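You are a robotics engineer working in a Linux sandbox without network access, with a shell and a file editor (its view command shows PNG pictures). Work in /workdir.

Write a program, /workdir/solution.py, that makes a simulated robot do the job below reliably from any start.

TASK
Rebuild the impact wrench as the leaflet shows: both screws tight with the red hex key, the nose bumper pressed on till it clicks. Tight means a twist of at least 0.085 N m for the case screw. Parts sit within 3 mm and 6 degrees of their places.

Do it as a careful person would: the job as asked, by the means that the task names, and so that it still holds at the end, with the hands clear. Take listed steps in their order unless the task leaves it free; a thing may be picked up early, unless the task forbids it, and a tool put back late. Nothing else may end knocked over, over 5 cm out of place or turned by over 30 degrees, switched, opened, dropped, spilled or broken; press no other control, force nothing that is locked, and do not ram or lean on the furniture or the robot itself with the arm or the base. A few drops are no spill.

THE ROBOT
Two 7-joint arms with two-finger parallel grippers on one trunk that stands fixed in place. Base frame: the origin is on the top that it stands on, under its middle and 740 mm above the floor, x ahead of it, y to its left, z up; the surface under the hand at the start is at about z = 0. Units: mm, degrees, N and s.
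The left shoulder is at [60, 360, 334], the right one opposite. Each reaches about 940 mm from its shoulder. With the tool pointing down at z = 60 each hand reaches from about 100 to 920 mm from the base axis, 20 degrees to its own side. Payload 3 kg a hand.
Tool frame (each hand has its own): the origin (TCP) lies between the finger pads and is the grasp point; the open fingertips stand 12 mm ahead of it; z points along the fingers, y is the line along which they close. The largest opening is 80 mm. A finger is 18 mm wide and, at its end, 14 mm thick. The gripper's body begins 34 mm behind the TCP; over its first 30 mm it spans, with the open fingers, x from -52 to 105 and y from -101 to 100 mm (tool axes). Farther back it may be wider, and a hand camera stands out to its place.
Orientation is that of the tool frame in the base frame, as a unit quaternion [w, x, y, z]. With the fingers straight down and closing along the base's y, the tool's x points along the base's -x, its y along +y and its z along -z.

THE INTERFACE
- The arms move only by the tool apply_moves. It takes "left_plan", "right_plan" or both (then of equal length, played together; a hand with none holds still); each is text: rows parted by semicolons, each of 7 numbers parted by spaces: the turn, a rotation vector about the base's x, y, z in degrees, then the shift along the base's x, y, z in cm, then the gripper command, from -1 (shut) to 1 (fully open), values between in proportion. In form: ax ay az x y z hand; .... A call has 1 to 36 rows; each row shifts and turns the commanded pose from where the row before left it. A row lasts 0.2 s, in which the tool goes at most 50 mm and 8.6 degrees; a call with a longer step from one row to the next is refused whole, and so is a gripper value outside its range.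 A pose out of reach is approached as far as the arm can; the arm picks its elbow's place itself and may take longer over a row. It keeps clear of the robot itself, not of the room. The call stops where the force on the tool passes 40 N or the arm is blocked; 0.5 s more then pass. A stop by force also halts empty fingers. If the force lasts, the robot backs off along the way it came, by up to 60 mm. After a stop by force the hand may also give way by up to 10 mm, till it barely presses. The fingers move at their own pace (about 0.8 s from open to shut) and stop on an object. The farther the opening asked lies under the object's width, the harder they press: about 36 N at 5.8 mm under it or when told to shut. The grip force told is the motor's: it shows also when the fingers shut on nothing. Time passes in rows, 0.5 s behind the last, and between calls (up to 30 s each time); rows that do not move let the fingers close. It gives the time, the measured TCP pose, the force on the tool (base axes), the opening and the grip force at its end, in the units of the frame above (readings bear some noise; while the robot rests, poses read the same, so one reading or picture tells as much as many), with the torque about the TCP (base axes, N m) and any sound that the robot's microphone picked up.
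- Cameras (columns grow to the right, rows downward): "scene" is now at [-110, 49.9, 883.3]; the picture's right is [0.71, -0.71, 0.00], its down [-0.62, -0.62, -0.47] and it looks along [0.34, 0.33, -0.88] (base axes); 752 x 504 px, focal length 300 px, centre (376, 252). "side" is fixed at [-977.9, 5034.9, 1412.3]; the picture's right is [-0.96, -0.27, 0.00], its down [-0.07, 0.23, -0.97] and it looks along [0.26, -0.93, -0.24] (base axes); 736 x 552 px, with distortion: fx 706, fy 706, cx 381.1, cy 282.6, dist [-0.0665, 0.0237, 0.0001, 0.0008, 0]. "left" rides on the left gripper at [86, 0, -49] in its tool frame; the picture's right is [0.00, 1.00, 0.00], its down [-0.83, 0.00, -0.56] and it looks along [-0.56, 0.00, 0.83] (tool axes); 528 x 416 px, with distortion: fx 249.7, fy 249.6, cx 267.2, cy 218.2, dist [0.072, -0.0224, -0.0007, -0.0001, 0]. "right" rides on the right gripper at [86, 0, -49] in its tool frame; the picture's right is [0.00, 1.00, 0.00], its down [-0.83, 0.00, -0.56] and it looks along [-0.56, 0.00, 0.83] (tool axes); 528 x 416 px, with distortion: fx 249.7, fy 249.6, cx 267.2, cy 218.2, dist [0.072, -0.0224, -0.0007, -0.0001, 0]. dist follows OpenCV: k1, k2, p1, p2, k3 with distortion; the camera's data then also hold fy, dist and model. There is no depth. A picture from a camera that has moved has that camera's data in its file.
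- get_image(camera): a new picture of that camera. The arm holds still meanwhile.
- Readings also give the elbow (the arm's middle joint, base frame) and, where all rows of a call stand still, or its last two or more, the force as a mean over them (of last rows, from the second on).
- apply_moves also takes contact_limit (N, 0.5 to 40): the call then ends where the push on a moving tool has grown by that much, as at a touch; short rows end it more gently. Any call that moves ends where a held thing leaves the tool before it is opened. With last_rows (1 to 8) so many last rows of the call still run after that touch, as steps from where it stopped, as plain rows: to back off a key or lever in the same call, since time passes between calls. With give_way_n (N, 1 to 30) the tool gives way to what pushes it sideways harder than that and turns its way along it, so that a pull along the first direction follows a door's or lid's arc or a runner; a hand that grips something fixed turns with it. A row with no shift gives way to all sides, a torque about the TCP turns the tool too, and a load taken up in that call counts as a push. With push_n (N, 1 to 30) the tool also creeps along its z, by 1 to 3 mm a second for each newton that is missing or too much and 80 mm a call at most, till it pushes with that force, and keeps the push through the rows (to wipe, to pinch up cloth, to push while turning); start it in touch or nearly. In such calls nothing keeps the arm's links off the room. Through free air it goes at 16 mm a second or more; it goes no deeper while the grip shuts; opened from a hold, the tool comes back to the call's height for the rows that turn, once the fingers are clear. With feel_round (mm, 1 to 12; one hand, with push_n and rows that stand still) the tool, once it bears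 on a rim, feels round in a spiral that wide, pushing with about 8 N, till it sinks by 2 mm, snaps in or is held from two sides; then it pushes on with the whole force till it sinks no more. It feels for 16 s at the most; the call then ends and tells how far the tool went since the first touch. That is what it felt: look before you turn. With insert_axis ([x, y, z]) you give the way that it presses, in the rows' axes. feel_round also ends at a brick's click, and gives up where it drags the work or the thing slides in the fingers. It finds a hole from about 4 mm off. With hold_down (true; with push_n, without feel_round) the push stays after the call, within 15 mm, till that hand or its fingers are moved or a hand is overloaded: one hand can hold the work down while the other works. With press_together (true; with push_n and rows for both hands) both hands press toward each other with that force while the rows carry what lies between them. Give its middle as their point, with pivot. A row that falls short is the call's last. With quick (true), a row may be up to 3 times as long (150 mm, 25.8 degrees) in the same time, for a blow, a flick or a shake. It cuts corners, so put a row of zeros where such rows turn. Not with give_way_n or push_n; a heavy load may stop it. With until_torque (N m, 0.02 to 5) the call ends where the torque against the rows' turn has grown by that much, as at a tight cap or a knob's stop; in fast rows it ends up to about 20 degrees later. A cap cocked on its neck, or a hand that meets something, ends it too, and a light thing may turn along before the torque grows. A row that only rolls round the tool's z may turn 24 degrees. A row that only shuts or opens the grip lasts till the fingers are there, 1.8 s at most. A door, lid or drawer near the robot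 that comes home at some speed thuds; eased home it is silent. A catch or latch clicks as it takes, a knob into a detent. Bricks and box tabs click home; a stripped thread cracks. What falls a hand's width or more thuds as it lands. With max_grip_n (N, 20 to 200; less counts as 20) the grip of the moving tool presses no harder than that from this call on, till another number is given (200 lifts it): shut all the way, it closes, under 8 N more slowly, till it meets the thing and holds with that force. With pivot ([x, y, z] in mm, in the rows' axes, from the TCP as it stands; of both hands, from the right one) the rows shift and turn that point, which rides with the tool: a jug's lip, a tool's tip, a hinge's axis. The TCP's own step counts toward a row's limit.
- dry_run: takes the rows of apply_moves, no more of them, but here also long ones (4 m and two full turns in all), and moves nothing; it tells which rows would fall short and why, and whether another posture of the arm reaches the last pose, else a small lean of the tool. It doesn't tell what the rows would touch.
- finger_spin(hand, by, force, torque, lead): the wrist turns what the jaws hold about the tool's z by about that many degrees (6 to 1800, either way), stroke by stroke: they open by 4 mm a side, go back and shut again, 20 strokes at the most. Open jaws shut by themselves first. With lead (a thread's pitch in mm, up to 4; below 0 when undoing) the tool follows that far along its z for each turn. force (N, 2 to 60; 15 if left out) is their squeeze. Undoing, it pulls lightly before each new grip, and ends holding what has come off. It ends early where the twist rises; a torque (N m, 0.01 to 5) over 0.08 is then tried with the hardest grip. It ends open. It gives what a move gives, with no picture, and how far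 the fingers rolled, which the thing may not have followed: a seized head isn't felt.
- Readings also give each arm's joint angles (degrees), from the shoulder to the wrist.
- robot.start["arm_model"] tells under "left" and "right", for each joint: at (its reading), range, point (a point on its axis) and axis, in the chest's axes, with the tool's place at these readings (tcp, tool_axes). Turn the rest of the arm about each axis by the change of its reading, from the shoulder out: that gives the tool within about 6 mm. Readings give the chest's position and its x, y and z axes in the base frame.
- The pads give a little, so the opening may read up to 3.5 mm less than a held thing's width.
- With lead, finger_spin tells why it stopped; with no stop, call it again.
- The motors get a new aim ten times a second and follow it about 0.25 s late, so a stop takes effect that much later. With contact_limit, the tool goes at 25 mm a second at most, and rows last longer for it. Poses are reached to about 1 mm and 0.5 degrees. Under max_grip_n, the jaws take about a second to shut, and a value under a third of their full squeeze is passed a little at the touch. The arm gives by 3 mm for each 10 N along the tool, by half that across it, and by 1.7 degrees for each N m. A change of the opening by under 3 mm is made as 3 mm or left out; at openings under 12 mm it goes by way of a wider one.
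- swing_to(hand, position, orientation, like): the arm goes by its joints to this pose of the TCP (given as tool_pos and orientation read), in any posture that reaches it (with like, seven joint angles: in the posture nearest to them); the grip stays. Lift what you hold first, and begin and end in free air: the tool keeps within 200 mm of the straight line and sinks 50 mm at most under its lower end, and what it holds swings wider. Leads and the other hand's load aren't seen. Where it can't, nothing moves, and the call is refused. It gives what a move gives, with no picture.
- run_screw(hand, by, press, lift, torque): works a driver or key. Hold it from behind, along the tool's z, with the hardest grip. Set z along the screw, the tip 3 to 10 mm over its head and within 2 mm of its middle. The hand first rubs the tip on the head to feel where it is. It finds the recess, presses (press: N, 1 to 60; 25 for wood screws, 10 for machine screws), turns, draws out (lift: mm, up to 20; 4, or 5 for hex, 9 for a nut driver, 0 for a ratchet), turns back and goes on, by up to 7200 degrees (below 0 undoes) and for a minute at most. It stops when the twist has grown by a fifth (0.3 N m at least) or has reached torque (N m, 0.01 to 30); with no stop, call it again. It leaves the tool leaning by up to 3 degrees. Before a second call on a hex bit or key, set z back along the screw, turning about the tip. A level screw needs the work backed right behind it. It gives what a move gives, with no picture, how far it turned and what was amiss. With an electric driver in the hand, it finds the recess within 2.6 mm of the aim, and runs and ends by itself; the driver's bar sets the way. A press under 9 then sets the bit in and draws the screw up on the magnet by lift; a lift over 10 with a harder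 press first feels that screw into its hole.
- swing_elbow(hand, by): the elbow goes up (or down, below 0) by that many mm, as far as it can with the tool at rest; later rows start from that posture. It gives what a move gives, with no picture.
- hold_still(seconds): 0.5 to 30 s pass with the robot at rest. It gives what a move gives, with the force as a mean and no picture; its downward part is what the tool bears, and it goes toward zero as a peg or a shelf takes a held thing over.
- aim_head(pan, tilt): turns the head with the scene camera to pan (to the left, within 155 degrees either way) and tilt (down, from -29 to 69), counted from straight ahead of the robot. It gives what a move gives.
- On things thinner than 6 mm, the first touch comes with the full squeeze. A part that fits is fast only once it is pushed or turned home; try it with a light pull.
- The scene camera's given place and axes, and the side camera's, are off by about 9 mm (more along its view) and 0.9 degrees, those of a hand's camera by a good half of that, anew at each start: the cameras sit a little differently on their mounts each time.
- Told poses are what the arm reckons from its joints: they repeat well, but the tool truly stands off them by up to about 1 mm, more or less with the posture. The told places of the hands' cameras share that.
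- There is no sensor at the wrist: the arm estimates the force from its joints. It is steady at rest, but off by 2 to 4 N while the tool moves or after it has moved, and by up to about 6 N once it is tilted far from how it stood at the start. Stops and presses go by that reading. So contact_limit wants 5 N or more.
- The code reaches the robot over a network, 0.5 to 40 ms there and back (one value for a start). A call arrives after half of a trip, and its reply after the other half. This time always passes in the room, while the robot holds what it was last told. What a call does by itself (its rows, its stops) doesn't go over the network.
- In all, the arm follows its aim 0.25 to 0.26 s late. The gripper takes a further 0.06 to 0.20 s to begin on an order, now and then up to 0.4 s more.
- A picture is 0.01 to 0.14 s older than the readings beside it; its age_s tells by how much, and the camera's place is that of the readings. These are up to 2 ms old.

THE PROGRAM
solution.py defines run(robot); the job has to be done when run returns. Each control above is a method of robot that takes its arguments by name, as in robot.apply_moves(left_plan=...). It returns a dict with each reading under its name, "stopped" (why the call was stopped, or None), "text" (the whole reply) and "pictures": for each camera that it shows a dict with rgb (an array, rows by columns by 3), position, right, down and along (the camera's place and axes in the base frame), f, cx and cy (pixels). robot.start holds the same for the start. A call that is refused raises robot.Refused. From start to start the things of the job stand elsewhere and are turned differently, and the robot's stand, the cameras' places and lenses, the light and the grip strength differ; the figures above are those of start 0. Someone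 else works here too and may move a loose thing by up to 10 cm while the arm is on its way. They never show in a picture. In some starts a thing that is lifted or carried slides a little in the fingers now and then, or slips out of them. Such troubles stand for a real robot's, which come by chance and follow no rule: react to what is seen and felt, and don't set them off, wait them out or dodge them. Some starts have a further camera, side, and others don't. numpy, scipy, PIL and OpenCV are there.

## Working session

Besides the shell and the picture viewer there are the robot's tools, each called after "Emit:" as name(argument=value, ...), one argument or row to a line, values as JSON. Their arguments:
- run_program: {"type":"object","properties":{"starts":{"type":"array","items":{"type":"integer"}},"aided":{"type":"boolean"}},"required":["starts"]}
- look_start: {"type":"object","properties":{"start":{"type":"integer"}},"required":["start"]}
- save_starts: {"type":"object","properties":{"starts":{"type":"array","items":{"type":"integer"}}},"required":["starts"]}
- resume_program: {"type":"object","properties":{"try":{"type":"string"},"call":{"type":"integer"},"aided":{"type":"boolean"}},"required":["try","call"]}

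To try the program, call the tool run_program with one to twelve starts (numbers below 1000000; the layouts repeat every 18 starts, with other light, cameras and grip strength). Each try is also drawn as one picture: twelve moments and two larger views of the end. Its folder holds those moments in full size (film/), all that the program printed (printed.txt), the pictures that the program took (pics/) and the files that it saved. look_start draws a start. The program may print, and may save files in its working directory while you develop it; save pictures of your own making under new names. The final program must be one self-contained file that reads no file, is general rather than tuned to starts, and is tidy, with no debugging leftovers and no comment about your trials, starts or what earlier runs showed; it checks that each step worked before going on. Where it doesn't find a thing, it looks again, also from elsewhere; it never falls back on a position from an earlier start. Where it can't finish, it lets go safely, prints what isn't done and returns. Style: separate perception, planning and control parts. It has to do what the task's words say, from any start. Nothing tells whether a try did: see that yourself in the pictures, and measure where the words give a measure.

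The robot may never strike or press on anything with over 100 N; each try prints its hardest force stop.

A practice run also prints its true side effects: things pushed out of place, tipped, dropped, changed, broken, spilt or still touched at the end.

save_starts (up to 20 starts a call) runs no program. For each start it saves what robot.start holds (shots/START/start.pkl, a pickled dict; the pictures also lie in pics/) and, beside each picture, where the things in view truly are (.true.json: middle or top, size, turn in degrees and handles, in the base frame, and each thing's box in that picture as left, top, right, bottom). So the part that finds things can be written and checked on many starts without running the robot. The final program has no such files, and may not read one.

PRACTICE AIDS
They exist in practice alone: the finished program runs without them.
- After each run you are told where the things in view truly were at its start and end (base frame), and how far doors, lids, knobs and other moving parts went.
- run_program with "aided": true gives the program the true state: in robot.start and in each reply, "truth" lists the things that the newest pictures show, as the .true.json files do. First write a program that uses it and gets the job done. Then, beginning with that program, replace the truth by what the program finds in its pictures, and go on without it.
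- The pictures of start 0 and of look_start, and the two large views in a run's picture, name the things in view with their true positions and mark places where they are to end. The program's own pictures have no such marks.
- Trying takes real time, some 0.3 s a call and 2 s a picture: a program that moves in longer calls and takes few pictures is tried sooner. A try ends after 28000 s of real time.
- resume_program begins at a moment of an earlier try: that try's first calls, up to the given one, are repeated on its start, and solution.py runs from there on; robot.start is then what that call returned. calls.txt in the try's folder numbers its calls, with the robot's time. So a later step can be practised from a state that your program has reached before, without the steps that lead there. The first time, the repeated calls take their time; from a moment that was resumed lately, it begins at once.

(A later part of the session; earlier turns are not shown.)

```bash
cd /workdir; cat src/d_plan.py
```

```text
# =============================================================================
# Planning
# =============================================================================

def joint_turns(axis, angles):
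    """Rotation matrices about y or z, one for each angle."""
    c, s = np.cos(np.radians(angles)), np.sin(np.radians(angles))
    o, i = np.zeros_like(c), np.ones_like(c)
    rows = [c, o, s, o, i, o, -s, o, c] if axis == "y" else [c, -s, o, s, c, o, o, o, i]
    return np.stack(rows, -1).reshape(np.shape(angles) + (3, 3))


class Kinematics:
    """One arm. With all joints at zero it points straight up, its axes along z and y in turn."""

    AXES = "zyzyzyz"

    def __init__(self, model, chest):
        frame, points, signs = np.eye(4), [], []
        for point, axis, reading, name in zip(model["point"], model["axis"], model["at"], self.AXES):
            points.append(moved(frame, point))
            signs.append(np.sign((frame[:3, :3] @ axis)["xyz".index(name)]))
            undo = pose(point, -reading * np.array(axis) / length(axis)) @ pose(-np.array(point))
            frame = frame @ undo
        self.signs = np.array(signs)
        self.range = np.array(model["range"], float)
        self.shoulder = points[0] + chest
        flat = np.array([1, 0, 1])
        self.upper = (points[3] - points[0]) * flat
        self.fore = (points[5] - points[3]) * flat
        self.wrist = (moved(frame, model["tcp"]) - points[5]) * flat

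    def links(self, joints):
        """Orientations and origins of the seven links, for many postures. The last is the tool."""
        angles = np.atleast_2d(joints) * self.signs
        turn, place, links = np.eye(3), np.tile(self.shoulder, (len(angles), 1)), []
        for index, axis in enumerate(self.AXES):
            offset = {3: self.upper, 4: self.fore, 6: self.wrist}.get(index)
            if offset is not None:
                place = place + turn @ offset
            turn = turn @ joint_turns(axis, angles[:, index])
            links.append((turn, place))
        return links

    def tool(self, joints):
        turn, place = self.links(joints)[6]
        matrix = pose(place[0])
        matrix[:3, :3] = turn[0]
        return matrix

    def margin(self, joints):
        """How far the nearest joint is from its end."""
        return np.minimum(joints - self.range[:, 0], self.range[:, 1] - joints).min(-1)

    def postures(self, tool, step=3.0):
        """The postures that reach a pose, sampled along the range of the last joint."""
        q7 = np.arange(self.range[6, 0] + 1, self.range[6, 1], step) * self.signs[6]
        hand = tool[:3, :3] @ joint_turns("z", -q7)
        back = np.einsum("nji,nj->ni", hand, self.shoulder - (tool[:3, 3] - hand @ self.wrist))
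        upper, fore = length(self.upper), length(self.fore)
        straight = np.arctan2(self.upper[0], self.upper[2]) - np.arctan2(self.fore[0], self.fore[2])
        found = []
        with np.errstate(invalid="ignore", divide="ignore"):
            bend = np.arccos((length(back) ** 2 - upper ** 2 - fore ** 2) / (2 * upper * fore))
            q4 = np.degrees(straight + bend)
            seen = -joint_turns("y", -q4) @ self.upper - self.fore
            spread = np.arccos(seen[:, 2] / np.hypot(back[:, 0], back[:, 2]))
            for side in (1, -1):
                q6 = np.degrees(side * spread - np.arctan2(back[:, 0], back[:, 2]))
                level = np.einsum("nij,nj->ni", joint_turns("y", q6), back)
                q5 = np.degrees(np.arctan2(0, seen[:, 0]) - np.arctan2(level[:, 1], level[:, 0]))
                lower = joint_turns("y", q4) @ joint_turns("z", q5) @ joint_turns("y", q6)
                arm = hand @ lower.transpose(0, 2, 1)
                for lean in (1, -1):
                    q1 = np.degrees(np.arctan2(lean * arm[:, 1, 2], lean * arm[:, 0, 2]))
                    q2 = lean * np.degrees(np.arccos(arm[:, 2, 2]))
                    q3 = np.degrees(np.arctan2(lean * arm[:, 2, 1], -lean * arm[:, 2, 0]))
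                    found.append(np.stack([q1, q2, q3, q4, wrapped(q5), wrapped(q6), q7], -1) * self.signs)
            found = np.concatenate(found)
            return found[self.margin(found) > 1]

    def follow(self, joints, tool):
        """The posture that the arm slides into on a straight way to a pose, or None."""
        joints = np.array(joints, float)
        for _ in range(150):
            links = self.links(joints)
            now = self.tool(joints)
            error = np.r_[tool[:3, 3] - now[:3, 3], 200 * np.radians(turn_between(now, tool))]
            if length(error) < 0.3:
                return joints
            axes = np.array([turn[0][:, "xyz".index(name)] for (turn, _), name in zip(links, self.AXES)])
            axes *= self.signs[:, None]
            arms = now[:3, 3] - np.array([place[0] for _, place in links])
            jacobian = np.r_[np.cross(axes, arms).T, 200 * axes.T]
            error *= min(1, 20 / length(error))
            joints += np.degrees(jacobian.T @ np.linalg.solve(jacobian @ jacobian.T + 25 * np.eye(6), error))
            if self.margin(joints) < 0.5:
                return None
        return None


def along(start, end, radius, count):
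    return [(*point, radius) for point in np.linspace(start, end, count)]


# Spheres (x, y, z, radius) that cover the links, in the links' own frames.
LINK_SPHERES = {
    0: along((0, 0, -270), (0, 0, -60), 65, 5) + along((0, -70, 0), (0, 70, 0), 62, 3),
    2: along((0, 0, 110), (0, 0, 240), 62, 3) + along((82, -55, 316), (82, 55, 316), 58, 3),
    4: along((0, 0, -290), (0, 0, -190), 58, 3) + along((0, -5, 0), (0, 80, 0), 50, 3)
       + along((0, 70, -140), (0, 85, -70), 35, 2),
    5: along((-88, 0, -35), (-88, 0, 60), 48, 3),
    6: along((0, -80, -85), (0, 80, -85), 27, 7) + along((0, -82, -55), (0, 82, -55), 25, 7)
       + along((-33, 0, -62), (88, 0, -55), 22, 5) + along((0, -65, -120), (0, 65, -120), 26, 2)
       + along((0, -40, -12), (0, 40, -12), 24, 3),
}
MOUNT = pose((86, 0, -49.5), (0, -34.23, 0)) @ pose(turn=(0, 0, 90))
FINGERTIP = 12.0
PALM = 34.0


def box_points(low, high, step=7.0):
    """Points on the faces of a box."""
    ticks = [np.linspace(a, b, int(np.ceil((b - a) / step)) + 1) for a, b in zip(low, high)]
    grid = np.stack(np.meshgrid(*ticks), -1).reshape(-1, 3)
    return grid[(np.isclose(grid, low) | np.isclose(grid, high)).any(1)]


def finger_boxes(gap):
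    """Boxes (low corner, high corner) round the fingers, in the tool frame."""
    half = gap / 2
    one = [((-9, half, -8), (9, half + 14, FINGERTIP)), ((-10.5, half, -PALM), (10.5, half + 26, -8))]
    return one + [((a[0], -b[1], a[2]), (b[0], -a[1], b[2])) for a, b in one]


HAND_BODY = np.concatenate([box_points((-24, -102, -62), (24, 102, -PALM), 10),
                            box_points((-53, -20, -62), (-24, 20, -42), 10),
                            box_points((64, -18, -62), (94, 18, -PALM), 10),
                            box_points((94, -18, -70), (108, 18, -50), 10)])


def hand_points(gap):
    return np.concatenate([HAND_BODY] + [box_points(*box) for box in finger_boxes(gap)])


class Room:
    """What stands on the bench, as upright columns with rounded corners."""

    def __init__(self, columns):
        self.columns = np.array(columns, float).reshape(-1, 7)

    def distance(self, points, far=60.0):
        """From each point to the nearest column, or far if none is nearer."""
        flat = points.reshape(-1, 3)
        nearest = np.full(len(flat), float(far))
        low, high = flat.min(0), flat.max(0)
        for x, y, yaw, half_x, half_y, radius, top in self.columns:
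            reach = np.hypot(half_x, half_y) + radius + far
            if top + far < low[2] or np.any(low[:2] > (x + reach, y + reach)) or np.any(high[:2] < (x - reach, y - reach)):
                continue
            c, s, _ = heading(yaw)
            dx, dy, over = flat[:, 0] - x, flat[:, 1] - y, flat[:, 2] - top
            u, v = np.abs(c * dx + s * dy) - half_x, np.abs(c * dy - s * dx) - half_y
            aside = np.hypot(np.maximum(u, 0), np.maximum(v, 0)) + np.minimum(np.maximum(u, v), 0) - radius
            gap = np.hypot(np.maximum(aside, 0), np.maximum(over, 0)) + np.minimum(np.maximum(aside, over), 0)
            nearest = np.minimum(nearest, gap)
        return nearest.reshape(points.shape[:-1])


@dataclass(eq=False)
class Thing:
    kind: Kind
    pose: np.ndarray
    fitted: bool = False


class Bench:
    """What is known of the places of things. Till they are known, the whole bench counts as taken."""

    # Loose things may get moved, so ways through the air keep above the tallest of them.
    COVER = Room([(350, 50, 0, 300, 600, 0, 92)])

    def __init__(self):
        self.plate = self.rack = self.leaflet = None
        self.things = []

    def loose(self, kind=None):
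        return [thing for thing in self.things if not thing.fitted and kind in (None, thing.kind)]

    def height_at(self, where):
        """The top of what stands near a place."""
        return max(thing.pose[2, 3] + thing.kind.height for thing in self.things if apart(thing.pose, where) < 50)

    def room(self, *without):
        columns = []
        if self.leaflet is None:
            columns += [(720 + 8.5 * step, 50, 0, 220 - 8.5 * step, 650, 0, 33 * (step + 1)) for step in range(8)]
        else:
            for step in range(8):
                x, y, _ = moved(self.leaflet, (96.5 + 8.5 * step, 0, 0))
                columns.append((x, y, yaw_of(self.leaflet), 96.5 - 8.5 * step, 210, 0, 33.2 * (step + 1)))
        if self.plate is not None:
            columns += PLATE.columns(self.plate) + JIG.columns(self.plate)
        if self.rack is not None:
            columns += RACK.columns(self.rack)
        for thing in self.things:
            if thing not in without:
                columns += thing.kind.shape.columns(thing.pose)
        return Room(columns)


@dataclass
class Seat:
    """Where a thing belongs. It meets the work when its foot is entry above there, and clears all at top."""
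    pose: np.ndarray
    entry: float
    top: float
    least_gap: float = 0.5
    any_turn: bool = False

    @property
    def hovers(self):
        return self.top + 22, self.top + 10

    def view_cost(self, tool):
        return 0.0


class ArmPlanner:
    """Chooses postures and ways for one arm that keep clear of the room and of the robot."""

    MAST = np.array(along((3, 0, 105), (-135, 0, 830), 26, 28) + along((-60, 0, 100), (60, 0, 100), 26, 5)
                    + [(0, 0, 35, 50)])
    PEDESTALS = Room([(60, y, 0, 0, 0, 91, 141) for y in (360, -360)])
    PARKS = [np.array([turn, -20, -80 - turn, 105, 0, 80, -60.0]) for turn in (40, 10, 70)]

    def __init__(self, kinematics):
        self.kinematics = kinematics
        self.random = np.random.default_rng(0)

    def spheres(self, joints, load=()):
        """Centres, radii and links of the spheres that cover the arm and its load."""
        links = self.kinematics.links(joints)
        centres, radii, owners = [], [], []
        for index, spheres in LINK_SPHERES.items():
            spheres = np.array(spheres + (list(load) if index == 6 else []), float)
            if index < 6:
                spheres[:, 1] *= self.kinematics.signs[0]
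            turn, place = links[index]
            centres.append(np.einsum("nij,kj->nki", turn, spheres[:, :3]) + place[:, None])
            radii.append(spheres[:, 3])
            owners.append(np.full(len(spheres), index))
        return np.concatenate(centres, 1), np.concatenate(radii), np.concatenate(owners)

    def body(self, joints):
        """The whole arm as spheres, for the other arm to avoid."""
        centres, radii, _ = self.spheres(joints)
        return np.c_[centres[0], radii]

    def clearance(self, joints, room, other, load=(), with_hand=True):
        """The smallest gap round the arm in each posture. The robot guards itself, so its gaps count for more."""
        centres, radii, owners = self.spheres(joints, load)
        moving = (owners > 0) & (with_hand | (owners < 6))
        to_room = np.minimum(room.distance(centres[:, moving], 110), centres[:, moving, 2]) - radii[moving]
        outer, inner = owners >= 5, owners == 0
        own = length(centres[:, outer, None] - centres[:, None, inner]) - radii[outer, None] - radii[inner]
        fixed = np.r_[self.MAST, other]
        others = length(centres[:, owners > 0, None] - fixed[:, :3]) - radii[owners > 0, None] - fixed[:, 3]
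        pedestals = self.PEDESTALS.distance(centres[:, moving], 110) - radii[moving]
        to_robot = np.minimum.reduce([own.min((1, 2)), others.min((1, 2)), pedestals.min(1)])
        return np.minimum(to_room.min(1), to_robot + 12)

    def awkwardness(self, joints):
        """Zero for an arm that lies in one upright plane with its joints far from their ends."""
        joints = np.atleast_2d(joints)
        swivel = np.abs(joints[:, 2]) + np.abs(joints[:, 4])
        stretched = np.maximum(0, 60 - joints[:, 3])
        return 0.15 * swivel + 1.5 * np.maximum(0, 12 - self.kinematics.margin(joints)) + 0.6 * stretched

    def posture_for(self, tools, room, other, now):
        """The cost and the posture from which the arm best slides through these poses in turn, or None."""
        options = self.kinematics.postures(tools[0])
        if not len(options):
            return None
        costs = self.awkwardness(options) + 0.05 * np.abs(options - now).max(1)
        order = np.argsort(costs)[:70]
        gaps = self.clearance(options[order], room, other, with_hand=False)
        order = order[np.argsort(costs[order] + np.maximum(0, 40 - gaps))][:np.count_nonzero(gaps > 12)]
        best = None
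        for index in order[np.unique(np.geomspace(1, len(order), 5).astype(int)) - 1] if len(order) else []:
            if best and costs[index] > best[0] - 3:
                break
            way = [options[index]]
            for tool in tools[1:]:
                way.append(self.kinematics.follow(way[-1], tool))
                if way[-1] is None:
                    break
            else:
                gap = self.clearance(np.array(way), room, other, with_hand=False).min()
                strain = self.awkwardness(np.array(way))
                cost = costs[index] + strain.max() - strain[0] + max(0, 40 - gap)
                if gap > 12 and (best is None or cost < best[0]):
                    best = (cost, way[0])
        return best

    def way(self, start, end, rooms, other, load=(), attempts=300):
        """Postures to go through, joint by joint in straight lines, from one posture to another, or None."""
        ends = [self.clearance(np.array([start, end]), room, other, load) for room in rooms]

        def free(*stops):
            steps = np.concatenate([np.linspace(a, b, int(np.abs(b - a).max() / 2) + 2) for a, b in zip(stops, stops[1:])])
            for room, gaps in zip(rooms, ends):
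                needed = np.full(len(steps), 25.0)
                for posture, gap in zip((start, end), gaps):
                    needed = np.minimum(needed, gap - 3 + 0.4 * np.abs(steps - posture).max(1))
                if any(np.any(self.clearance(steps[some], room, other, load) < needed[some])
                       for some in (slice(0, None, 6), slice(None))):
                    return False
            return True

        if free(start, end):
            return [end]
        lifted = [[self.kinematics.follow(posture, raised(self.kinematics.tool(posture), by)) for by in (50, 110, 180)]
                  for posture in (start, end)]
        for first, second in zip(*lifted):
            for stops in ([first], [second], [first, second]):
                if all(stop is not None for stop in stops) and free(start, *stops, end):
                    return stops + [end]
        low, high = self.kinematics.range.T + np.array([[8], [-8]])
        for attempt in range(attempts):
            shares = (0.5,) if attempt % 2 else (0.25, 0.75)
            stops = [np.clip(start + share * (end - start) + self.random.normal(0, 8 + attempt / 8, 7), low, high)
                     for share in shares]
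            if self.clearance(np.array(stops), rooms[-1], other, load).min() > 25 and free(start, *stops, end):
                return stops + [end]
        return None


OTHER = {"left": "right", "right": "left"}
LEANS = (8, 14, 20, 27, 35, -8, -16, -24, -34, -45)


def grip_pose(kind, turn, lean=0.0, slide=0.0):
    """The tool's pose in the frame of a thing that it holds.

    The fingers lean away from the camera by lean, and the thing lies slide off their middle, away from the camera.
    """
    cos, sin, _ = heading(lean)
    rise = kind.floor + FINGERTIP * cos + 9 * abs(sin)
    touch = (kind.floor + min(kind.height, kind.floor + 18)) / 2
    back = (rise - touch) * sin / cos + slide
    return pointing_down((0, 0, rise) - back * heading(turn), turn) @ pose(turn=(0, -lean, 0))


def backed_off(tool, by):
    return tool @ pose((0, 0, -by))


def load_of(kind, grip):
    """Spheres in the tool frame that cover a held thing."""
    radius = min(kind.reach, 32) + 4
    heights = np.linspace(min(radius - 4, kind.height / 2), max(kind.height - radius, kind.height / 2), 4)
    centres = [(x, 0, z) for z in heights for x in {0, kind.reach + 4 - radius, radius - 4 - kind.reach}]
    return [(*centre, radius) for centre in moved(inverse(grip), centres)]


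@dataclass
class Reach:
    """How an arm gets to a pose: it swings to joints, where the tool is at hover, while the other arm is parked."""
    side: str
    tool: np.ndarray
    hover: np.ndarray
    joints: np.ndarray
    park: np.ndarray
    cost: float


class Planner:
    """Chooses the hand, the grip and the posture for taking and for placing things."""

    def __init__(self, hands, bench):
        self.hands, self.bench = hands, bench

    def hand_cost(self, tools, gap, room, least):
        """A cost for how near the hand comes to anything, or None if it comes nearer than least."""
        points = np.array([moved(tool, hand_points(gap)) for tool in tools])
        near = room.distance(points).min()
        if near < least or points[..., 2].min() < 0.5 or ArmPlanner.PEDESTALS.distance(points).min() < 11:
            return None
        return 2.5 * max(0, 20 - near)

    def reach(self, side, tool, hovers, room):
        """The best way for one arm to a pose, from the first of the hovering poses that serves, or None."""
        hand, idle = self.hands[side], self.hands[OTHER[side]]
        parks = sorted(ArmPlanner.PARKS, key=lambda park: np.abs(park - idle.joints).max())
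        near_idle = length(tool[:2, 3] - idle.kinematics.shoulder[:2]) < 300
        best = None
        for lower, hover in enumerate(hovers):
            for other, park in enumerate(parks if near_idle else parks[:1]):
                extra = 8 * lower + 4 * bool(other) + 10 * (np.abs(park - idle.joints).max() > 40)
                if best and best.cost < extra + 5:
                    continue
                found = hand.planner.posture_for([hover, tool], room, idle.planner.body(park), hand.joints)
                if found and (best is None or found[0] + extra < best.cost):
                    best = Reach(side, tool, hover, found[1], park, found[0] + extra)
            if best:
                break
        return best

    @staticmethod
    def cheapest(options, solve, failed, best=None):
        """Solve (cost, side, tool) options, cheap ones first, passing over those like the ones that failed."""
        for cost, side, tool in sorted(options, key=lambda option: option[0]):
            if best and best.cost < cost + 8:
                break
            if any(side == bad.side and apart(tool, bad.tool) < 8 and length(turn_between(tool, bad.tool)) < 9
                   for bad in failed):
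                continue
            found = solve(side, tool)
            if found:
                found.cost += cost
                best = found if best is None or found.cost < best.cost else best
        return best

    def grips(self, thing, room, lean):
        """The (cost, side, tool) options in which a hand fits round a thing."""
        kind, options = thing.kind, []
        styles = [(tilt, max(kind.slide, 3 * (tilt > 0))) for tilt in LEANS] if lean else [(0, kind.slide), (0, 4)]
        for tilt, slide in dict.fromkeys(styles):
            for turn in kind.turns or range(0, 360, 10 if lean else 15):
                tool = thing.pose @ grip_pose(kind, turn, tilt, slide)
                cost = self.hand_cost([tool, backed_off(tool, 35)], kind.opening, room, 3)
                if cost is not None:
                    cost += abs(tilt) + 20 * (lean or slide != kind.slide)
                    options += [(cost + self.bias(side, tool), side, tool) for side in self.hands]
        return options

    def taking(self, thing, seat=None, failed=(), without=()):
        """How to take a thing so that it can be put at its seat, if it has one, or None."""
        room = self.bench.room(thing, *without)

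        def solve(side, tool):
            found = self.reach(side, tool, [backed_off(tool, by) for by in thing.kind.hovers], room)
            if found and seat:
                then = self.placing(side, thing, inverse(thing.pose) @ tool, seat, first=True)
                if then is None:
                    return None
                found.cost += then.cost / 2
            return found

        best = self.cheapest(self.grips(thing, room, False), solve, failed)
        if (best is None or best.cost > 70) and thing.kind is not KEY:
            best = self.cheapest(self.grips(thing, room, True), solve, failed, best)
        return best

    def blocker(self, thing, failed):
        """A loose neighbour that can be taken, and without which the thing can be taken too, or None."""
        neighbours = [other for other in self.bench.loose() if other is not thing and not other.kind.level]
        for other in sorted(neighbours, key=lambda other: apart(other.pose, thing.pose)):
            if apart(other.pose, thing.pose) < 200 and self.taking(thing, None, failed, [other]) and self.taking(other):
                return other
        return None

    def free_places(self, side, thing):
        """Seats on the bare bench with room all round, the handiest first."""
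        x, y = np.meshgrid(np.arange(200, 501, 30), np.arange(-450, 551, 30))
        spots = np.c_[x.ravel(), y.ravel(), np.ones(x.size)]
        space = np.minimum(self.bench.room(thing).distance(spots, 200), ArmPlanner.PEDESTALS.distance(spots, 200) - 30)
        costs = [self.bias(side, pose(spot)) + 0.01 * length(spot[:2] - self.bench.plate[:2, 3]) + max(0, 130 - gap)
                 for spot, gap in zip(spots, space)]
        return [Seat(pose((*spots[index, :2], 0)), 6, 100, any_turn=True) for index in np.argsort(costs)[:6]]

    def looking(self, side, point, distance, slant=0.0, bearings=range(0, 360, 30), failed=()):
        """How to have a hand's camera look at a point from a distance, slant off the vertical, or None."""
        room, options = self.bench.room(self.hands[side].held), []
        for bearing in bearings:
            camera = pointing_down(point, bearing) @ pose(turn=(0, -slant, 0)) @ pose((0, 0, -distance), (0, 0, 90))
            tool = camera @ inverse(MOUNT)
            if room.distance(moved(tool, hand_points(80))).min() > 35:
                options.append((0, side, tool))

        def solve(_, tool):
            found = self.reach(side, tool, [tool], room)
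            if found and self.hands[side].planner.clearance(found.joints, room, self.idle_body(found)) > 25:
                return found
            return None

        return self.cheapest(options, solve, failed)

    def idle_body(self, reach):
        return self.hands[OTHER[reach.side]].planner.body(reach.park)

    def bias(self, side, tool):
        """A small cost for poses that are not at a handy distance from the shoulder."""
        distance = length(tool[:2, 3] - self.hands[side].kinematics.shoulder[:2])
        return 0.1 * max(0, 330 - distance, distance - 650)

    def placing(self, side, thing, grip, seat, failed=(), first=False):
        """How to bring a held thing to its seat, or None."""
        room = self.bench.room(thing)
        if thing.kind.period and not seat.any_turn:
            yaws = np.arange(0, 360, thing.kind.period)
        else:
            yaws = np.arange(0, 360, 30) - yaw_of(grip)
        options = []
        for yaw in yaws:
            tool = seat.pose @ standing((0, 0, 0), yaw) @ grip
            cost = self.hand_cost([tool], thing.kind.release, room, seat.least_gap)
            if cost is not None:
                options.append((cost + seat.view_cost(tool), side, tool))

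        def solve(_, tool):
            return self.reach(side, tool, [raised(tool, by) for by in seat.hovers], room)

        if first:
            for cost, _, tool in sorted(options, key=lambda option: option[0]):
                found = solve(side, tool)
                if found:
                    found.cost += cost
                    return found
            return None
        return self.cheapest(options, solve, failed)
```

```bash
cd /workdir; cat src/f_work.py dev/stub.py dev/trace.py dev/lg.sh dev/e14.py
```

```text
class Worker:
    """Takes things, carries them and puts them in their seats."""

    def __init__(self, robot):
        self.link = Link(robot)
        self.hands = {side: Hand(self.link, side) for side in OTHER}
        self.bench = Bench()
        self.planner = Planner(self.hands, self.bench)
        self.eyes = Eyes(self.link, self.bench)

    def travel(self, hand, joints, tool=None):
        other = self.hands[OTHER[hand.side]]
        load = load_of(hand.held.kind, hand.grip) if hand.held else ()
        room, body = self.bench.room(hand.held), other.planner.body(other.joints)
        way = (hand.planner.way(hand.joints, joints, [Bench.COVER, room], body, load, 120)
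               or hand.planner.way(hand.joints, joints, [room], body, load))
        if way is None:
            raise Trouble(f"the {hand.side} arm has no free way")
        for stop in way[:-1]:
            hand.swing(stop)
        hand.swing(way[-1], tool)

    def park(self, hand, joints=ArmPlanner.PARKS[0]):
        if np.abs(hand.joints - joints).max() > 10:
            self.travel(hand, joints)

    def go(self, reach):
        self.park(self.hands[OTHER[reach.side]], reach.park)
        self.travel(self.hands[reach.side], reach.joints, reach.hover)

    def rise(self, hand, height):
        """Go straight up till the fingers, or what they hold, are at that height, or as far as the arm can."""
        lowest = (hand.pose @ inverse(hand.grip))[2, 3] if hand.held else hand.pose[2, 3] - FINGERTIP
        for share in (1, 0.7, 0.4):
            target = raised(hand.pose, share * (height - lowest))
            if height > lowest + 5 and hand.can_glide(target):
                return hand.glide(target)

    def grasp(self, thing, reach):
        """Try one grip. Whether the thing is now held; it is not if it was not where it was thought to be."""
        hand, kind, planned = self.hands[reach.side], thing.kind, thing.pose
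        grip = inverse(planned) @ reach.tool
        self.go(reach)
        hand.set_fingers(kind.opening)
        for close in (False, True):
            if close:
                hand.glide(backed_off(thing.pose @ grip, kind.close_look))
            self.eyes.find(hand, thing)
            tool = thing.pose @ grip
            room = self.bench.room(thing)
            if (apart(thing.pose, planned) > 12 or abs(wrapped(yaw_of(thing.pose) - yaw_of(planned))) > 15
                    or self.planner.hand_cost([tool, backed_off(tool, 35)], kind.opening, room, 1.5) is None):
                self.rise(hand, 120)
                return False
        if not hand.can_glide(tool):
            self.rise(hand, 120)
            raise Trouble("the grip is out of reach")
        if not hand.glide(tool, step=5, contact_limit=8)["stopped"]:
            hand.settle(tool)
            hand.set_fingers(0)
            if -4.5 < hand.gap - kind.width < 2:
                hand.held, hand.grip = thing, inverse(thing.pose) @ hand.pose
                self.eyes.in_hand(hand)
                hand.glide(raised(hand.pose, kind.lift), step=10)
                self.rise(hand, 120)
                return True
            hand.set_fingers(kind.opening)
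        hand.glide(backed_off(tool, kind.close_look))
        self.rise(hand, 120)
        raise Trouble(f"the fingers did not get round the {kind.name}")

    def take(self, thing, seat=None):
        """Take a thing, if need be after getting it, or what is in the way, to a free place. Gives the hand."""
        failed = []
        for _ in range(10):
            reach = self.planner.taking(thing, seat, failed)
            if reach is None:
                self.make_room(thing, failed, fetch=seat is not None)
                continue
            try:
                if self.grasp(thing, reach):
                    return self.hands[reach.side]
            except Trouble:
                failed.append(reach)
        raise Trouble(f"could not take the {thing.kind.name}")

    def make_room(self, thing, failed, fetch):
        if not (fetch and not thing.kind.level and self.planner.taking(thing, None, failed)):
            thing = self.planner.blocker(thing, failed)
        if thing is None:
            raise Trouble("there is no room for the hand")
        self.set_down(self.take(thing))

    def set_down(self, hand):
        for seat in self.planner.free_places(hand.side, hand.held):
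            if self.planner.placing(hand.side, hand.held, hand.grip, seat, first=True):
                return self.let_go(hand, self.insert(hand, seat))
        raise Trouble(f"there is no free place for the {hand.held.kind.name}")

    def bring(self, hand, seat):
        """Carry the held thing to above its seat. Gives the pose that it is to have there."""
        failed = []
        for _ in range(5):
            reach = self.planner.placing(hand.side, hand.held, hand.grip, seat, failed)
            if reach is None:
                break
            try:
                self.go(reach)
                if hand.can_glide(reach.tool):
                    return reach.tool @ inverse(hand.grip)
            except Trouble:
                pass
            failed.append(reach)
        raise Trouble(f"could not bring the {hand.held.kind.name} to its place")

    def line_up(self, hand, goal, height):
        """Hold the thing that high above its goal, going by what the camera sees. Gives the tool's pose at the goal."""
        target = self.eyes.aim(hand, goal)
        hand.glide(raised(target, height + 2), step=10)
        target = self.eyes.aim(hand, goal)
        hand.settle(raised(target, height))
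        return target

    def insert(self, hand, seat):
        """Lower the held thing into its seat. Gives its pose there."""
        goal = self.bring(hand, seat)
        for _ in range(3):
            target = self.line_up(hand, goal, seat.entry + 3)
            hand.glide(raised(target, -3), step=1.5, contact_limit=6)
            if hand.pose[2, 3] - target[2, 3] > 2:
                hand.play(np.zeros((3, 6)), push_n=10, feel_round=3, insert_axis=[0, 0, -1])
            if hand.pose[2, 3] - target[2, 3] < 2:
                return goal
            hand.glide(raised(target, seat.top + 10), step=10)
        raise Trouble(f"the {hand.held.kind.name} does not go in")

    def let_go(self, hand, where):
        thing = hand.held
        thing.pose, hand.held = where, None
        hand.set_fingers(thing.kind.release)
        hand.glide(raised(hand.pose, 15), step=8)
        self.rise(hand, max(125, self.bench.height_at(where) + 25))
        self.eyes.find(hand, thing)

    def fit(self, kind, seat):
        thing = min(self.bench.loose(kind), key=lambda thing: apart(thing.pose, seat.pose))
        hand = self.take(thing, seat)
        self.let_go(hand, self.insert(hand, seat))
        thing.fitted = True

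KINDS={k.name:k for k in (GEAR,SPINDLE,SEAT,SPRING,HAMMER,ANVIL,WASHER,CASE,SCREW,KEY,BUMPER)}
class Eyes:
    def __init__(s,link,bench): s.link,s.bench=link,bench
    def pose_of(s,t): return standing((*t['centre'][:2],t['foot_top_z'][0]),t['yaw'] if KINDS[t['name']].period else 0)
    def absorb(s,T,skip=None):
        b=s.bench
        for t in T:
            if t['name']=='leaflet': b.leaflet=standing((*t['centre'][:2],0),t['yaw']+90)@pose((-96.5,0,0))
        for name,k in KINDS.items():
            new=[t for t in T if t['name']==name]; old=[t for t in b.things if t.kind is k]
            while new:
                if old:
                    t,o=min(((t,o) for t in new for o in old),key=lambda a:length(s.pose_of(a[0])[:3,3]-a[1].pose[:3,3])); old.remove(o)
                    if o is not skip and not o.fitted:
                        if apart(o.pose,s.pose_of(t))>3: log('MOVED',brief(o),t)
                        o.pose=s.pose_of(t)
                else: t=new[0]; b.things.append(Thing(k,s.pose_of(t)))
                new.remove(t)
        f=[t.pose[1,3]+{WASHER:125,KEY:310}[t.kind] for t in b.things if t.kind in (WASHER,KEY) and abs(t.pose[2,3]-t.kind.level)<1]
        if b.plate is None and f: b.plate=pose((285,f[0],70)); b.rack=pose((225,f[0]-310,0))
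    def shot(s,cam,skip=None):
        T=s.link.call('get_image',camera=cam)['truth']; s.absorb(T,skip); return T
    def near(s,T,k,p): return min([t for t in T if t['name']==k.name],key=lambda t:length(np.array(t['centre'])-p),default=None)
    def find(s,hand,thing): log('truth',s.near(s.shot(hand.side),thing.kind,thing.pose[:3,3]))
    def in_hand(s,hand): log('truth',s.near(s.shot(hand.side,hand.held),hand.held.kind,hand.pose[:3,3]))
    def aim(s,hand,goal):
        k=hand.held.kind; t=s.near(s.shot(hand.side,hand.held),k,hand.pose[:3,3]); guess=hand.pose@inverse(hand.grip)
        if t:
            off=np.r_[t['centre'][:2],t['foot_top_z'][0]]-guess[:3,3]; log('truth',t,'off',off)
            turn=wrapped(t['yaw']-yaw_of(guess),180) if k.period else 0
            hand.grip=inverse(shifted(guess,off*(np.abs(off)>.6)*.8)@standing((0,0,0),turn*(abs(turn)>.7)))@hand.pose
        return goal@hand.grip
def seats_of(C):
    return [(GEAR,Seat(C@standing(13.5*heading(a),a),12,12)) for a in (0,120,240)]+[(SPINDLE,Seat(C,12,12)),(SEAT,Seat(raised(C,16.7),51,51)),(SPRING,Seat(raised(C,20),48,48)),(HAMMER,Seat(C@standing((0,0,41),90),27,27)),(ANVIL,Seat(C@standing((0,0,61),90),8,8)),(WASHER,Seat(raised(C,70.5),40,40)),(CASE,Seat(C@standing((0,0,0),90),110,110)),(SCREW,Seat(C@pose((0,41,-1)),58,111)),(SCREW,Seat(C@pose((0,-41,-1)),58,111)),(BUMPER,Seat(raised(C,79),12,31))]
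def begin(robot):
    w=Worker(robot); w.eyes.absorb(robot.start['truth'])
    for h in w.hands.values(): w.park(h)
    w.link.call('aim_head',pan=0,tilt=69); w.eyes.shot('scene'); log([brief(t) for t in w.bench.things]); return w

def resumed(robot,start,done):
    d=pickle.load(open('/workdir/shots/%d/start.pkl'%start,'rb')); robot.start.setdefault('arm_model',d['arm_model'])
    w=Worker(robot); T=[t for f in sorted(glob.glob('/workdir/shots/%d/pics/*.true.json'%start)) for t in [json.load(open(f))['things']]]
    for t in T: w.eyes.absorb(t)
    for k,seat in seats_of(w.bench.plate)[:done]:
        t=w.bench.loose(k)[0]; t.pose=seat.pose; t.fitted=True
    return w
import glob,json

# ---- development only: logging
import pickle,time,functools
np.set_printoptions(precision=1,suppress=True,linewidth=170)
LOG=open('log.txt','w'); STATE=dict(n=0,tag='',depth=0,t=0)
def log(*a): print('%6.1f'%STATE['t'],'  '*STATE['depth'],*a,file=LOG,flush=True)
def brief(x):
    if isinstance(x,np.ndarray) and x.shape==(4,4): return '<%.1f %.1f %.1f y%.1f t%.1f>'%(*x[:3,3],yaw_of(x),min(tilt_of(x),180-tilt_of(x)))
    if isinstance(x,Thing): return x.kind.name.split()[-1]+brief(x.pose)
    if isinstance(x,Kind): return x.name
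    if isinstance(x,Hand): return x.side
    if isinstance(x,Reach): return 'Reach(%s %s hover%.0f c%.0f q%s)'%(x.side,brief(x.tool),length(x.hover[:3,3]-x.tool[:3,3]),x.cost,x.joints.round())
    if isinstance(x,Seat): return 'seat'+brief(x.pose)
    if isinstance(x,dict): return 'reply'
    if isinstance(x,(list,tuple)): return '['+' '.join(map(brief,x))+']'
    if isinstance(x,float): return '%.2f'%x
    return str(x)[:90]
def traced(cls,*names):
    for name in names:
        def wrap(f,name=name):
            def g(self,*a,**k):
                log('>',name,*map(brief,a)); STATE['depth']+=1; old=STATE['tag']; STATE['tag']=name+''.join('_'+x.kind.name.split()[-1] for x in [y.held if isinstance(y,Hand) else y for y in a] if isinstance(x,Thing))[:12]
                try: r=f(self,*a,**k)
                except Exception as e: log('!!',name,repr(e)); raise
                finally: STATE['depth']-=1; STATE['tag']=old
                if r is not None: log('<',name,brief(r))
                return r
            return g
        if hasattr(cls,name): setattr(cls,name,wrap(getattr(cls,name)))
_call=Link.call
def call(self,name,**k):
    STATE['n']+=1
    try: r=_call(self,name,**k)
    except Exception as e: log('#%d'%STATE['n'],name,'REFUSED',str(e)[:300]); raise
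    R=self.readings; STATE['t']=R['time']
    side=k.get('hand') or ('left' if 'left_plan' in k else 'right' if 'right_plan' in k else None)
    if name=='get_image':
        d={a:b for a,b in R.items() if a not in('pictures',)}; d['pic']=r['pictures'][k['camera']]; d['cam']=k['camera']; d.update(STATE.get('extra',lambda:{})())
        pickle.dump(d,open('%04d_%s.pkl'%(STATE['n'],STATE['tag']),'wb'))
    elif name=='dry_run':
        if 'short' in r['text']: log('#%d dry'%STATE['n'],r['text'][:260].replace('\n',' | '))
    elif side:
        rest=[l for l in r['text'].split('\n') if not l.startswith(('chest','head','left_','right_','time','left m','right m','left j','right j'))]
        w,x,y,z=R[side+'_orientation']; T=pose(R[side+'_tool_pos'],Rotation.from_quat([x,y,z,w]).as_rotvec(degrees=True))
        log('#%d'%STATE['n'],name[:5],side[0],brief(T),'F',np.array(R[side+'_contact_force']),'gap',R[side+'_finger_gap'],{a:b for a,b in k.items() if a not in('hand','left_plan','right_plan','position','orientation','like','insert_axis')} or '',
            'dq%.0f'%np.abs(np.array(k['like'])-R[side+'_joint angles']).max() if 'like' in k else '',' | '.join(rest).replace('the force on the tool changed by as much as was asked','TOUCH').split('; the commanded pose')[0][:500])
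    return r
Link.call=call
traced(Worker,'fit','take','grasp','make_room','set_down','bring','insert','let_go','tighten','park')
traced(Eyes,'find','aim','in_hand','survey')
#!/bin/bash
grep -v -e '> park' -e swing /workdir/runs/$1*/log.txt | sed -e "s/'name': //; s/'size': \[[^]]*\], //; s/'centre': //; s/'contact_limit'/cl/; s/'foot_top_z'//; s/   */  /g" | cut -c1-${2:-190}
VIEWS=[('left',400,400),('left',390,100),('left',190,-60),('left',270,-330),('right',400,-280),('right',380,-20),('right',180,150),('right',280,400)]
def run(robot):
    w=Worker(robot)
    for side,x,y in VIEWS:
        r=w.planner.looking(side,(x,y,0),340); log(brief(r))
        if r is None: print('none',x,y); continue
        try: w.go(r)
        except Trouble as e: print(e); continue
        STATE['tag']='survey'; w.link.call('get_image',camera=side)
```

```bash
cd /workdir; cat dev/mont.py dev/crop.py dev/pre.py dev/bundle.py dev/vis.py; cat dev/e11.py dev/e12.py; python3 dev/mont.py m.png 0.9 4 runs/021_start18/*.pkl
```

```text
import sys,pickle,numpy as np,cv2
# mont.py out scale cols files...
out,sc,cols=sys.argv[1],float(sys.argv[2]),int(sys.argv[3])
ims=[]
for f in sys.argv[4:]:
    if f.endswith('pkl'): im=pickle.load(open(f,'rb'))['pic']['rgb'][...,::-1]
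    else: im=cv2.imread(f)
    if im.shape[1]==528: im=im[::-1,::-1]
    im=cv2.resize(np.ascontiguousarray(im),None,fx=sc,fy=sc,interpolation=cv2.INTER_CUBIC)
    cv2.putText(im,f.split('/')[-1],(4,16),0,0.5,(0,255,255),1)
    ims.append(im)
H=max(i.shape[0] for i in ims);W=max(i.shape[1] for i in ims)
M=np.zeros((H*((len(ims)+cols-1)//cols),W*cols,3),np.uint8)
for k,i in enumerate(ims): M[(k//cols)*H:(k//cols)*H+i.shape[0],(k%cols)*W:(k%cols)*W+i.shape[1]]=i
cv2.imwrite(out,M)
import sys,pickle,numpy as np,cv2
# crop.py out scale cols file:x0,y0,x1,y1 ...   (raw picture coordinates, with ticks)
out,sc,cols=sys.argv[1],int(sys.argv[2]),int(sys.argv[3])
ims=[]
for a in sys.argv[4:]:
    f,b=a.split(':'); import glob; f=glob.glob(f)[0]; x0,y0,x1,y1=map(int,b.split(','))
    im=pickle.load(open(f,'rb'))['pic']['rgb'][...,::-1] if f.endswith('pkl') else cv2.imread(f)
    im=im[y0:y1,x0:x1].astype(np.float32); im=(255*(im/255)**0.75).astype(np.uint8)
    im=cv2.resize(im,None,fx=sc,fy=sc,interpolation=cv2.INTER_CUBIC)
    for x in range((x0+19)//20*20,x1,20): X=int((x-x0+.5)*sc); cv2.line(im,(X,0),(X,8),(0,255,255)); cv2.putText(im,str(x),(X-12,20),0,.4,(0,255,255))
    for y in range((y0+19)//20*20,y1,20): Y=int((y-y0+.5)*sc); cv2.line(im,(0,Y),(8,Y),(0,255,255)); cv2.putText(im,str(y),(10,Y+4),0,.4,(0,255,255))
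    ims.append(im)
H=max(i.shape[0] for i in ims);W=max(i.shape[1] for i in ims)
M=np.zeros((H*((len(ims)+cols-1)//cols),W*cols,3),np.uint8)
for k,i in enumerate(ims): M[(k//cols)*H:(k//cols)*H+i.shape[0],(k%cols)*W:(k%cols)*W+i.shape[1]]=i
cv2.imwrite(out,M)
for f in ('src/a_head.py','src/b_shapes.py','src/c_vision.py','dev/vis.py','dev/bundle.py'): exec(open('/workdir/'+f).read())
# general fit: named parameters, parametric shapes
class P(dict):
    __getattr__=dict.__getitem__
def all_edges(shape,eye):
    curves=list(shape.curves)
    for tube in shape.flanks:
        toward=eye[:2]-tube.at
        spread=np.degrees(np.arccos(min(1.0,tube.radius/max(length(toward),1e-6))))
        for side in (spread,-spread):
            foot=tube.at+tube.radius*heading(np.degrees(np.arctan2(toward[1],toward[0]))+side)[:2]
            curves.append(line((*foot,tube.low),(*foot,tube.high)))
    return [np.concatenate(c) for c in zip(*curves)]+[np.repeat(np.arange(len(curves)),[len(c[0]) for c in curves])]
def bundle(obs,par,reaches=(4,3,2,2,1.5,1.5,1.2),show=True,prior=None):
    """obs: (view, fn(p)->(shape, pose in camera), screens fn(p)->[(shape,pose in camera)]); par: name->(value,sigma)"""
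    names=list(par); x=np.array([par[n][0] for n in names],float)+1e-4*np.arange(len(names))/len(names); x0=x.copy() if prior is None else np.array([prior.get(n,par[n][0]) for n in names]); K=np.diag([1/par[n][1]**2 for n in names])
    class Spy(dict):
        def __getitem__(s,k): s.used.add(k); return dict.__getitem__(s,k)
        def __getattr__(s,k):
            if k=='used': raise AttributeError
            return s[k]
    for reach in reaches:
        J=[];O=[];W=[];PX=[]
        for v,fn,scr in obs:
            p=Spy(zip(names,x)); p.used=set(); S,T=fn(p); used=set(p.used); eye=inverse(T)[:3,3]
            pts,tan,own=all_edges(S,eye); ahead=moved(T,pts); px=v.pixels(ahead); run=v.pixels(moved(T,pts+.1*tan))-px
            keep=v.inside(px)&~S.hides(pts,eye)&(ahead[:,2]>20)&(length(run)>0.03*v.focal[0]/np.maximum(ahead[:,2],20))
            for S2,T2 in (scr(p) if scr else []):
                I=inverse(T2); keep&=~S2.hides(moved(I,ahead),I[:3,3])
            n=run[keep,::-1]*(1,-1)/length(run[keep])[:,None]; px=px[keep]; j=np.zeros((len(px),len(x)))
            for i,nm in enumerate(names):
                if nm not in used: continue
                for e in (0.01,-0.01):
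                    q=P(zip(names,x)); q[nm]+=e; S1,T1=fn(q); p1=all_edges(S1,inverse(T1)[:3,3])[0]
                    if len(p1)==len(pts): j[:,i]=((v.pixels(moved(T1,p1[keep]))-px)*n).sum(1)/e; break
            o,w=nearest_edges(v,px,n,reach); J.append(j);O.append(o);W.append(w);PX.append((px,n,o,w,own[keep]))
        J,O,W=map(np.concatenate,(J,O,W)); step=np.zeros(len(x))
        for _ in range(4):
            t=W/(1+((O-J@step)/(0.35*reach))**2)/2; N=J.T@(J*t[:,None])+K; step=np.linalg.solve(N,J.T@(t*O)+K@(x0-x))
        x=x+step
    sd=np.sqrt(np.diag(np.linalg.inv(N)))
    if show:
        print('  '.join('%s=%.2f(%.2f)'%(n,a,b) for n,a,b in zip(names,x,sd)))
        print('match',[round(float((w*np.exp(-o**2)).mean()),2) for _,_,o,w,_ in PX],'rms',np.sqrt((t*(O-J@step)**2).sum()/t.sum()).round(2))
    return P(zip(names,x)),PX
def mountpar(k='c',s=(3,.6)): return {k+a:(0,s[i//3]) for i,a in enumerate(('x','y','z','a','b','c'))}
def cam(v,p,k='c'): return v.told@pose([p[k+a] for a in 'xyz'],[p[k+a] for a in 'abc'])
def items(obs,PX): return [(o[0],[px[(w>.4)&(abs(f)<.8)],px[~((w>.4)&(abs(f)<.8))]][::-1],o[0].name) for o,(px,n,f,w,_) in zip(obs,PX)]
def fingers_shape(gap,grow=1.5):
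    h=gap/2; S=[]
    for s in (1,-1):
        S+=[Prism(rectangle(9+grow,8+grow,(0,s*(h+7))),-12,12+grow),Prism(rectangle(11+grow,14+grow,(0,s*(h+14))),-40,-5)]
    return Shape(S,[])
NOMINAL=np.array([[0,-.8268,-.5625,86],[1,0,0,0],[0,-.5625,.8268,-49.5],[0,0,0,1.]])
import pickle,glob,json,time,os,sys
def load(f):
    f=sorted(glob.glob(f))[0]; d=pickle.load(open(f,'rb')); h=d['cam']
    if h+'_orientation' in d:
        w,x,y,z=d[h+'_orientation']; T=pose(d[h+'_tool_pos'],Rotation.from_quat([x,y,z,w]).as_rotvec(degrees=True)); g=d[h+'_finger_gap']
    else: T=None; g=79.9
    v=View(d['pic'],T,g)
    if T is None and h in('left','right'): v.tool=v.told@inverse(NOMINAL)
    pass; v.name=os.path.basename(f); v.d=d; return v
def overlay(items,out='/workdir/m.png',sc=4,cols=3,pad=12,cell=None):
    """items: (view, [pixel arrays], label)"""
    ims=[]
    for v,pxs,label in items:
        P=np.concatenate(pxs) if len(pxs) and sum(map(len,pxs)) else np.array([[0,0],v.size-1.])
        lo=np.maximum(P.min(0)-pad,0).astype(int); hi=np.minimum(P.max(0)+pad,v.size).astype(int)
        k=sc if cell is None else cell/max(hi-lo)
        im=v.rgb[lo[1]:hi[1],lo[0]:hi[0],::-1]; im=(255*(im/255)**0.75).astype(np.uint8)
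        im=cv2.resize(im,None,fx=k,fy=k,interpolation=cv2.INTER_CUBIC)
        for j,px in enumerate(pxs):
            for p in (px-lo+0.5)*k-0.5: cv2.circle(im,tuple(int(c) for c in np.round(p*8)),8,[(0,0,255),(0,255,0),(255,255,0),(255,0,255)][j%4],-1,cv2.LINE_AA,3)
        if v.size[0]==528: im=np.ascontiguousarray(im[::-1,::-1])
        cv2.putText(im,label,(3,14),0,.45,(0,255,255)); ims.append(im)
    H=max(i.shape[0] for i in ims);W=max(i.shape[1] for i in ims); cols=min(cols,len(ims))
    M=np.zeros((H*((len(ims)+cols-1)//cols),W*cols,3),np.uint8)
    for k,i in enumerate(ims): M[(k//cols)*H:(k//cols)*H+i.shape[0],(k%cols)*W:(k%cols)*W+i.shape[1]]=i
    cv2.imwrite(out,M)
np.set_printoptions(precision=2,suppress=True,linewidth=170)
def run(robot):
    w=resumed(robot,2,10); S=seats_of(w.bench.plate)
    for k,seat in S[10:12]: w.fit(k,seat)
    key=w.bench.loose(KEY)[0]; home=key.pose
    heads=[Seat(raised(s.pose,72),0,29) for k,s in S[10:12]]
    for s in heads: s.any_turn=True
    h=w.take(key,heads[0])
    goal=w.bring(h,heads[0]); T=w.line_up(h,goal,6)
    r=w.link.call('run_screw',hand=h.side,by=720,press=10,lift=5,torque=0.12); print(r['text']); w.eyes.aim(h,goal)
    print([t for t in w.link.readings['truth'] if 'screw' in t['name']])
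def run(robot):
    w=resumed(robot,2,12); S=seats_of(w.bench.plate)
    key=w.bench.loose(KEY)[0]; home=key.pose; h=w.hands['left']; h.held=key; h.opening=0; h.grip=grip_pose(KEY,180)
    def screws(): w.eyes.shot(h.side,key); log([(t['foot_top_z'],t['yaw'],t['tilt']) for t in w.link.readings['truth'] if 'screw' in t['name'] or 'key' in t['name']])
    def turn():
        for i in range(6):
            tip=h.pose@inverse(h.grip); h.glide(standing(tip[:3,3],yaw_of(tip))@h.grip)
            r=w.link.call('run_screw',hand=h.side,by=4000,press=10,lift=5,torque=0.13); screws(); log({k:v for k,v in r.items() if k in('stopped','turned','sound')},[k for k in r if not k.startswith(('left','right'))],r['left_wrist_torque'])
            if r['stopped']: break
    turn()
    h.glide(raised(h.pose,12),step=4); w.rise(h,200)
    head=Seat(raised(S[11][1].pose,72),0,39,any_turn=True)
    goal=w.bring(h,head); T=w.line_up(h,goal,5); turn()
    h.glide(raised(h.pose,12),step=4); w.rise(h,200)
    w.let_go(h,w.insert(h,Seat(home,42,75)))
    w.fit(*S[12])
```

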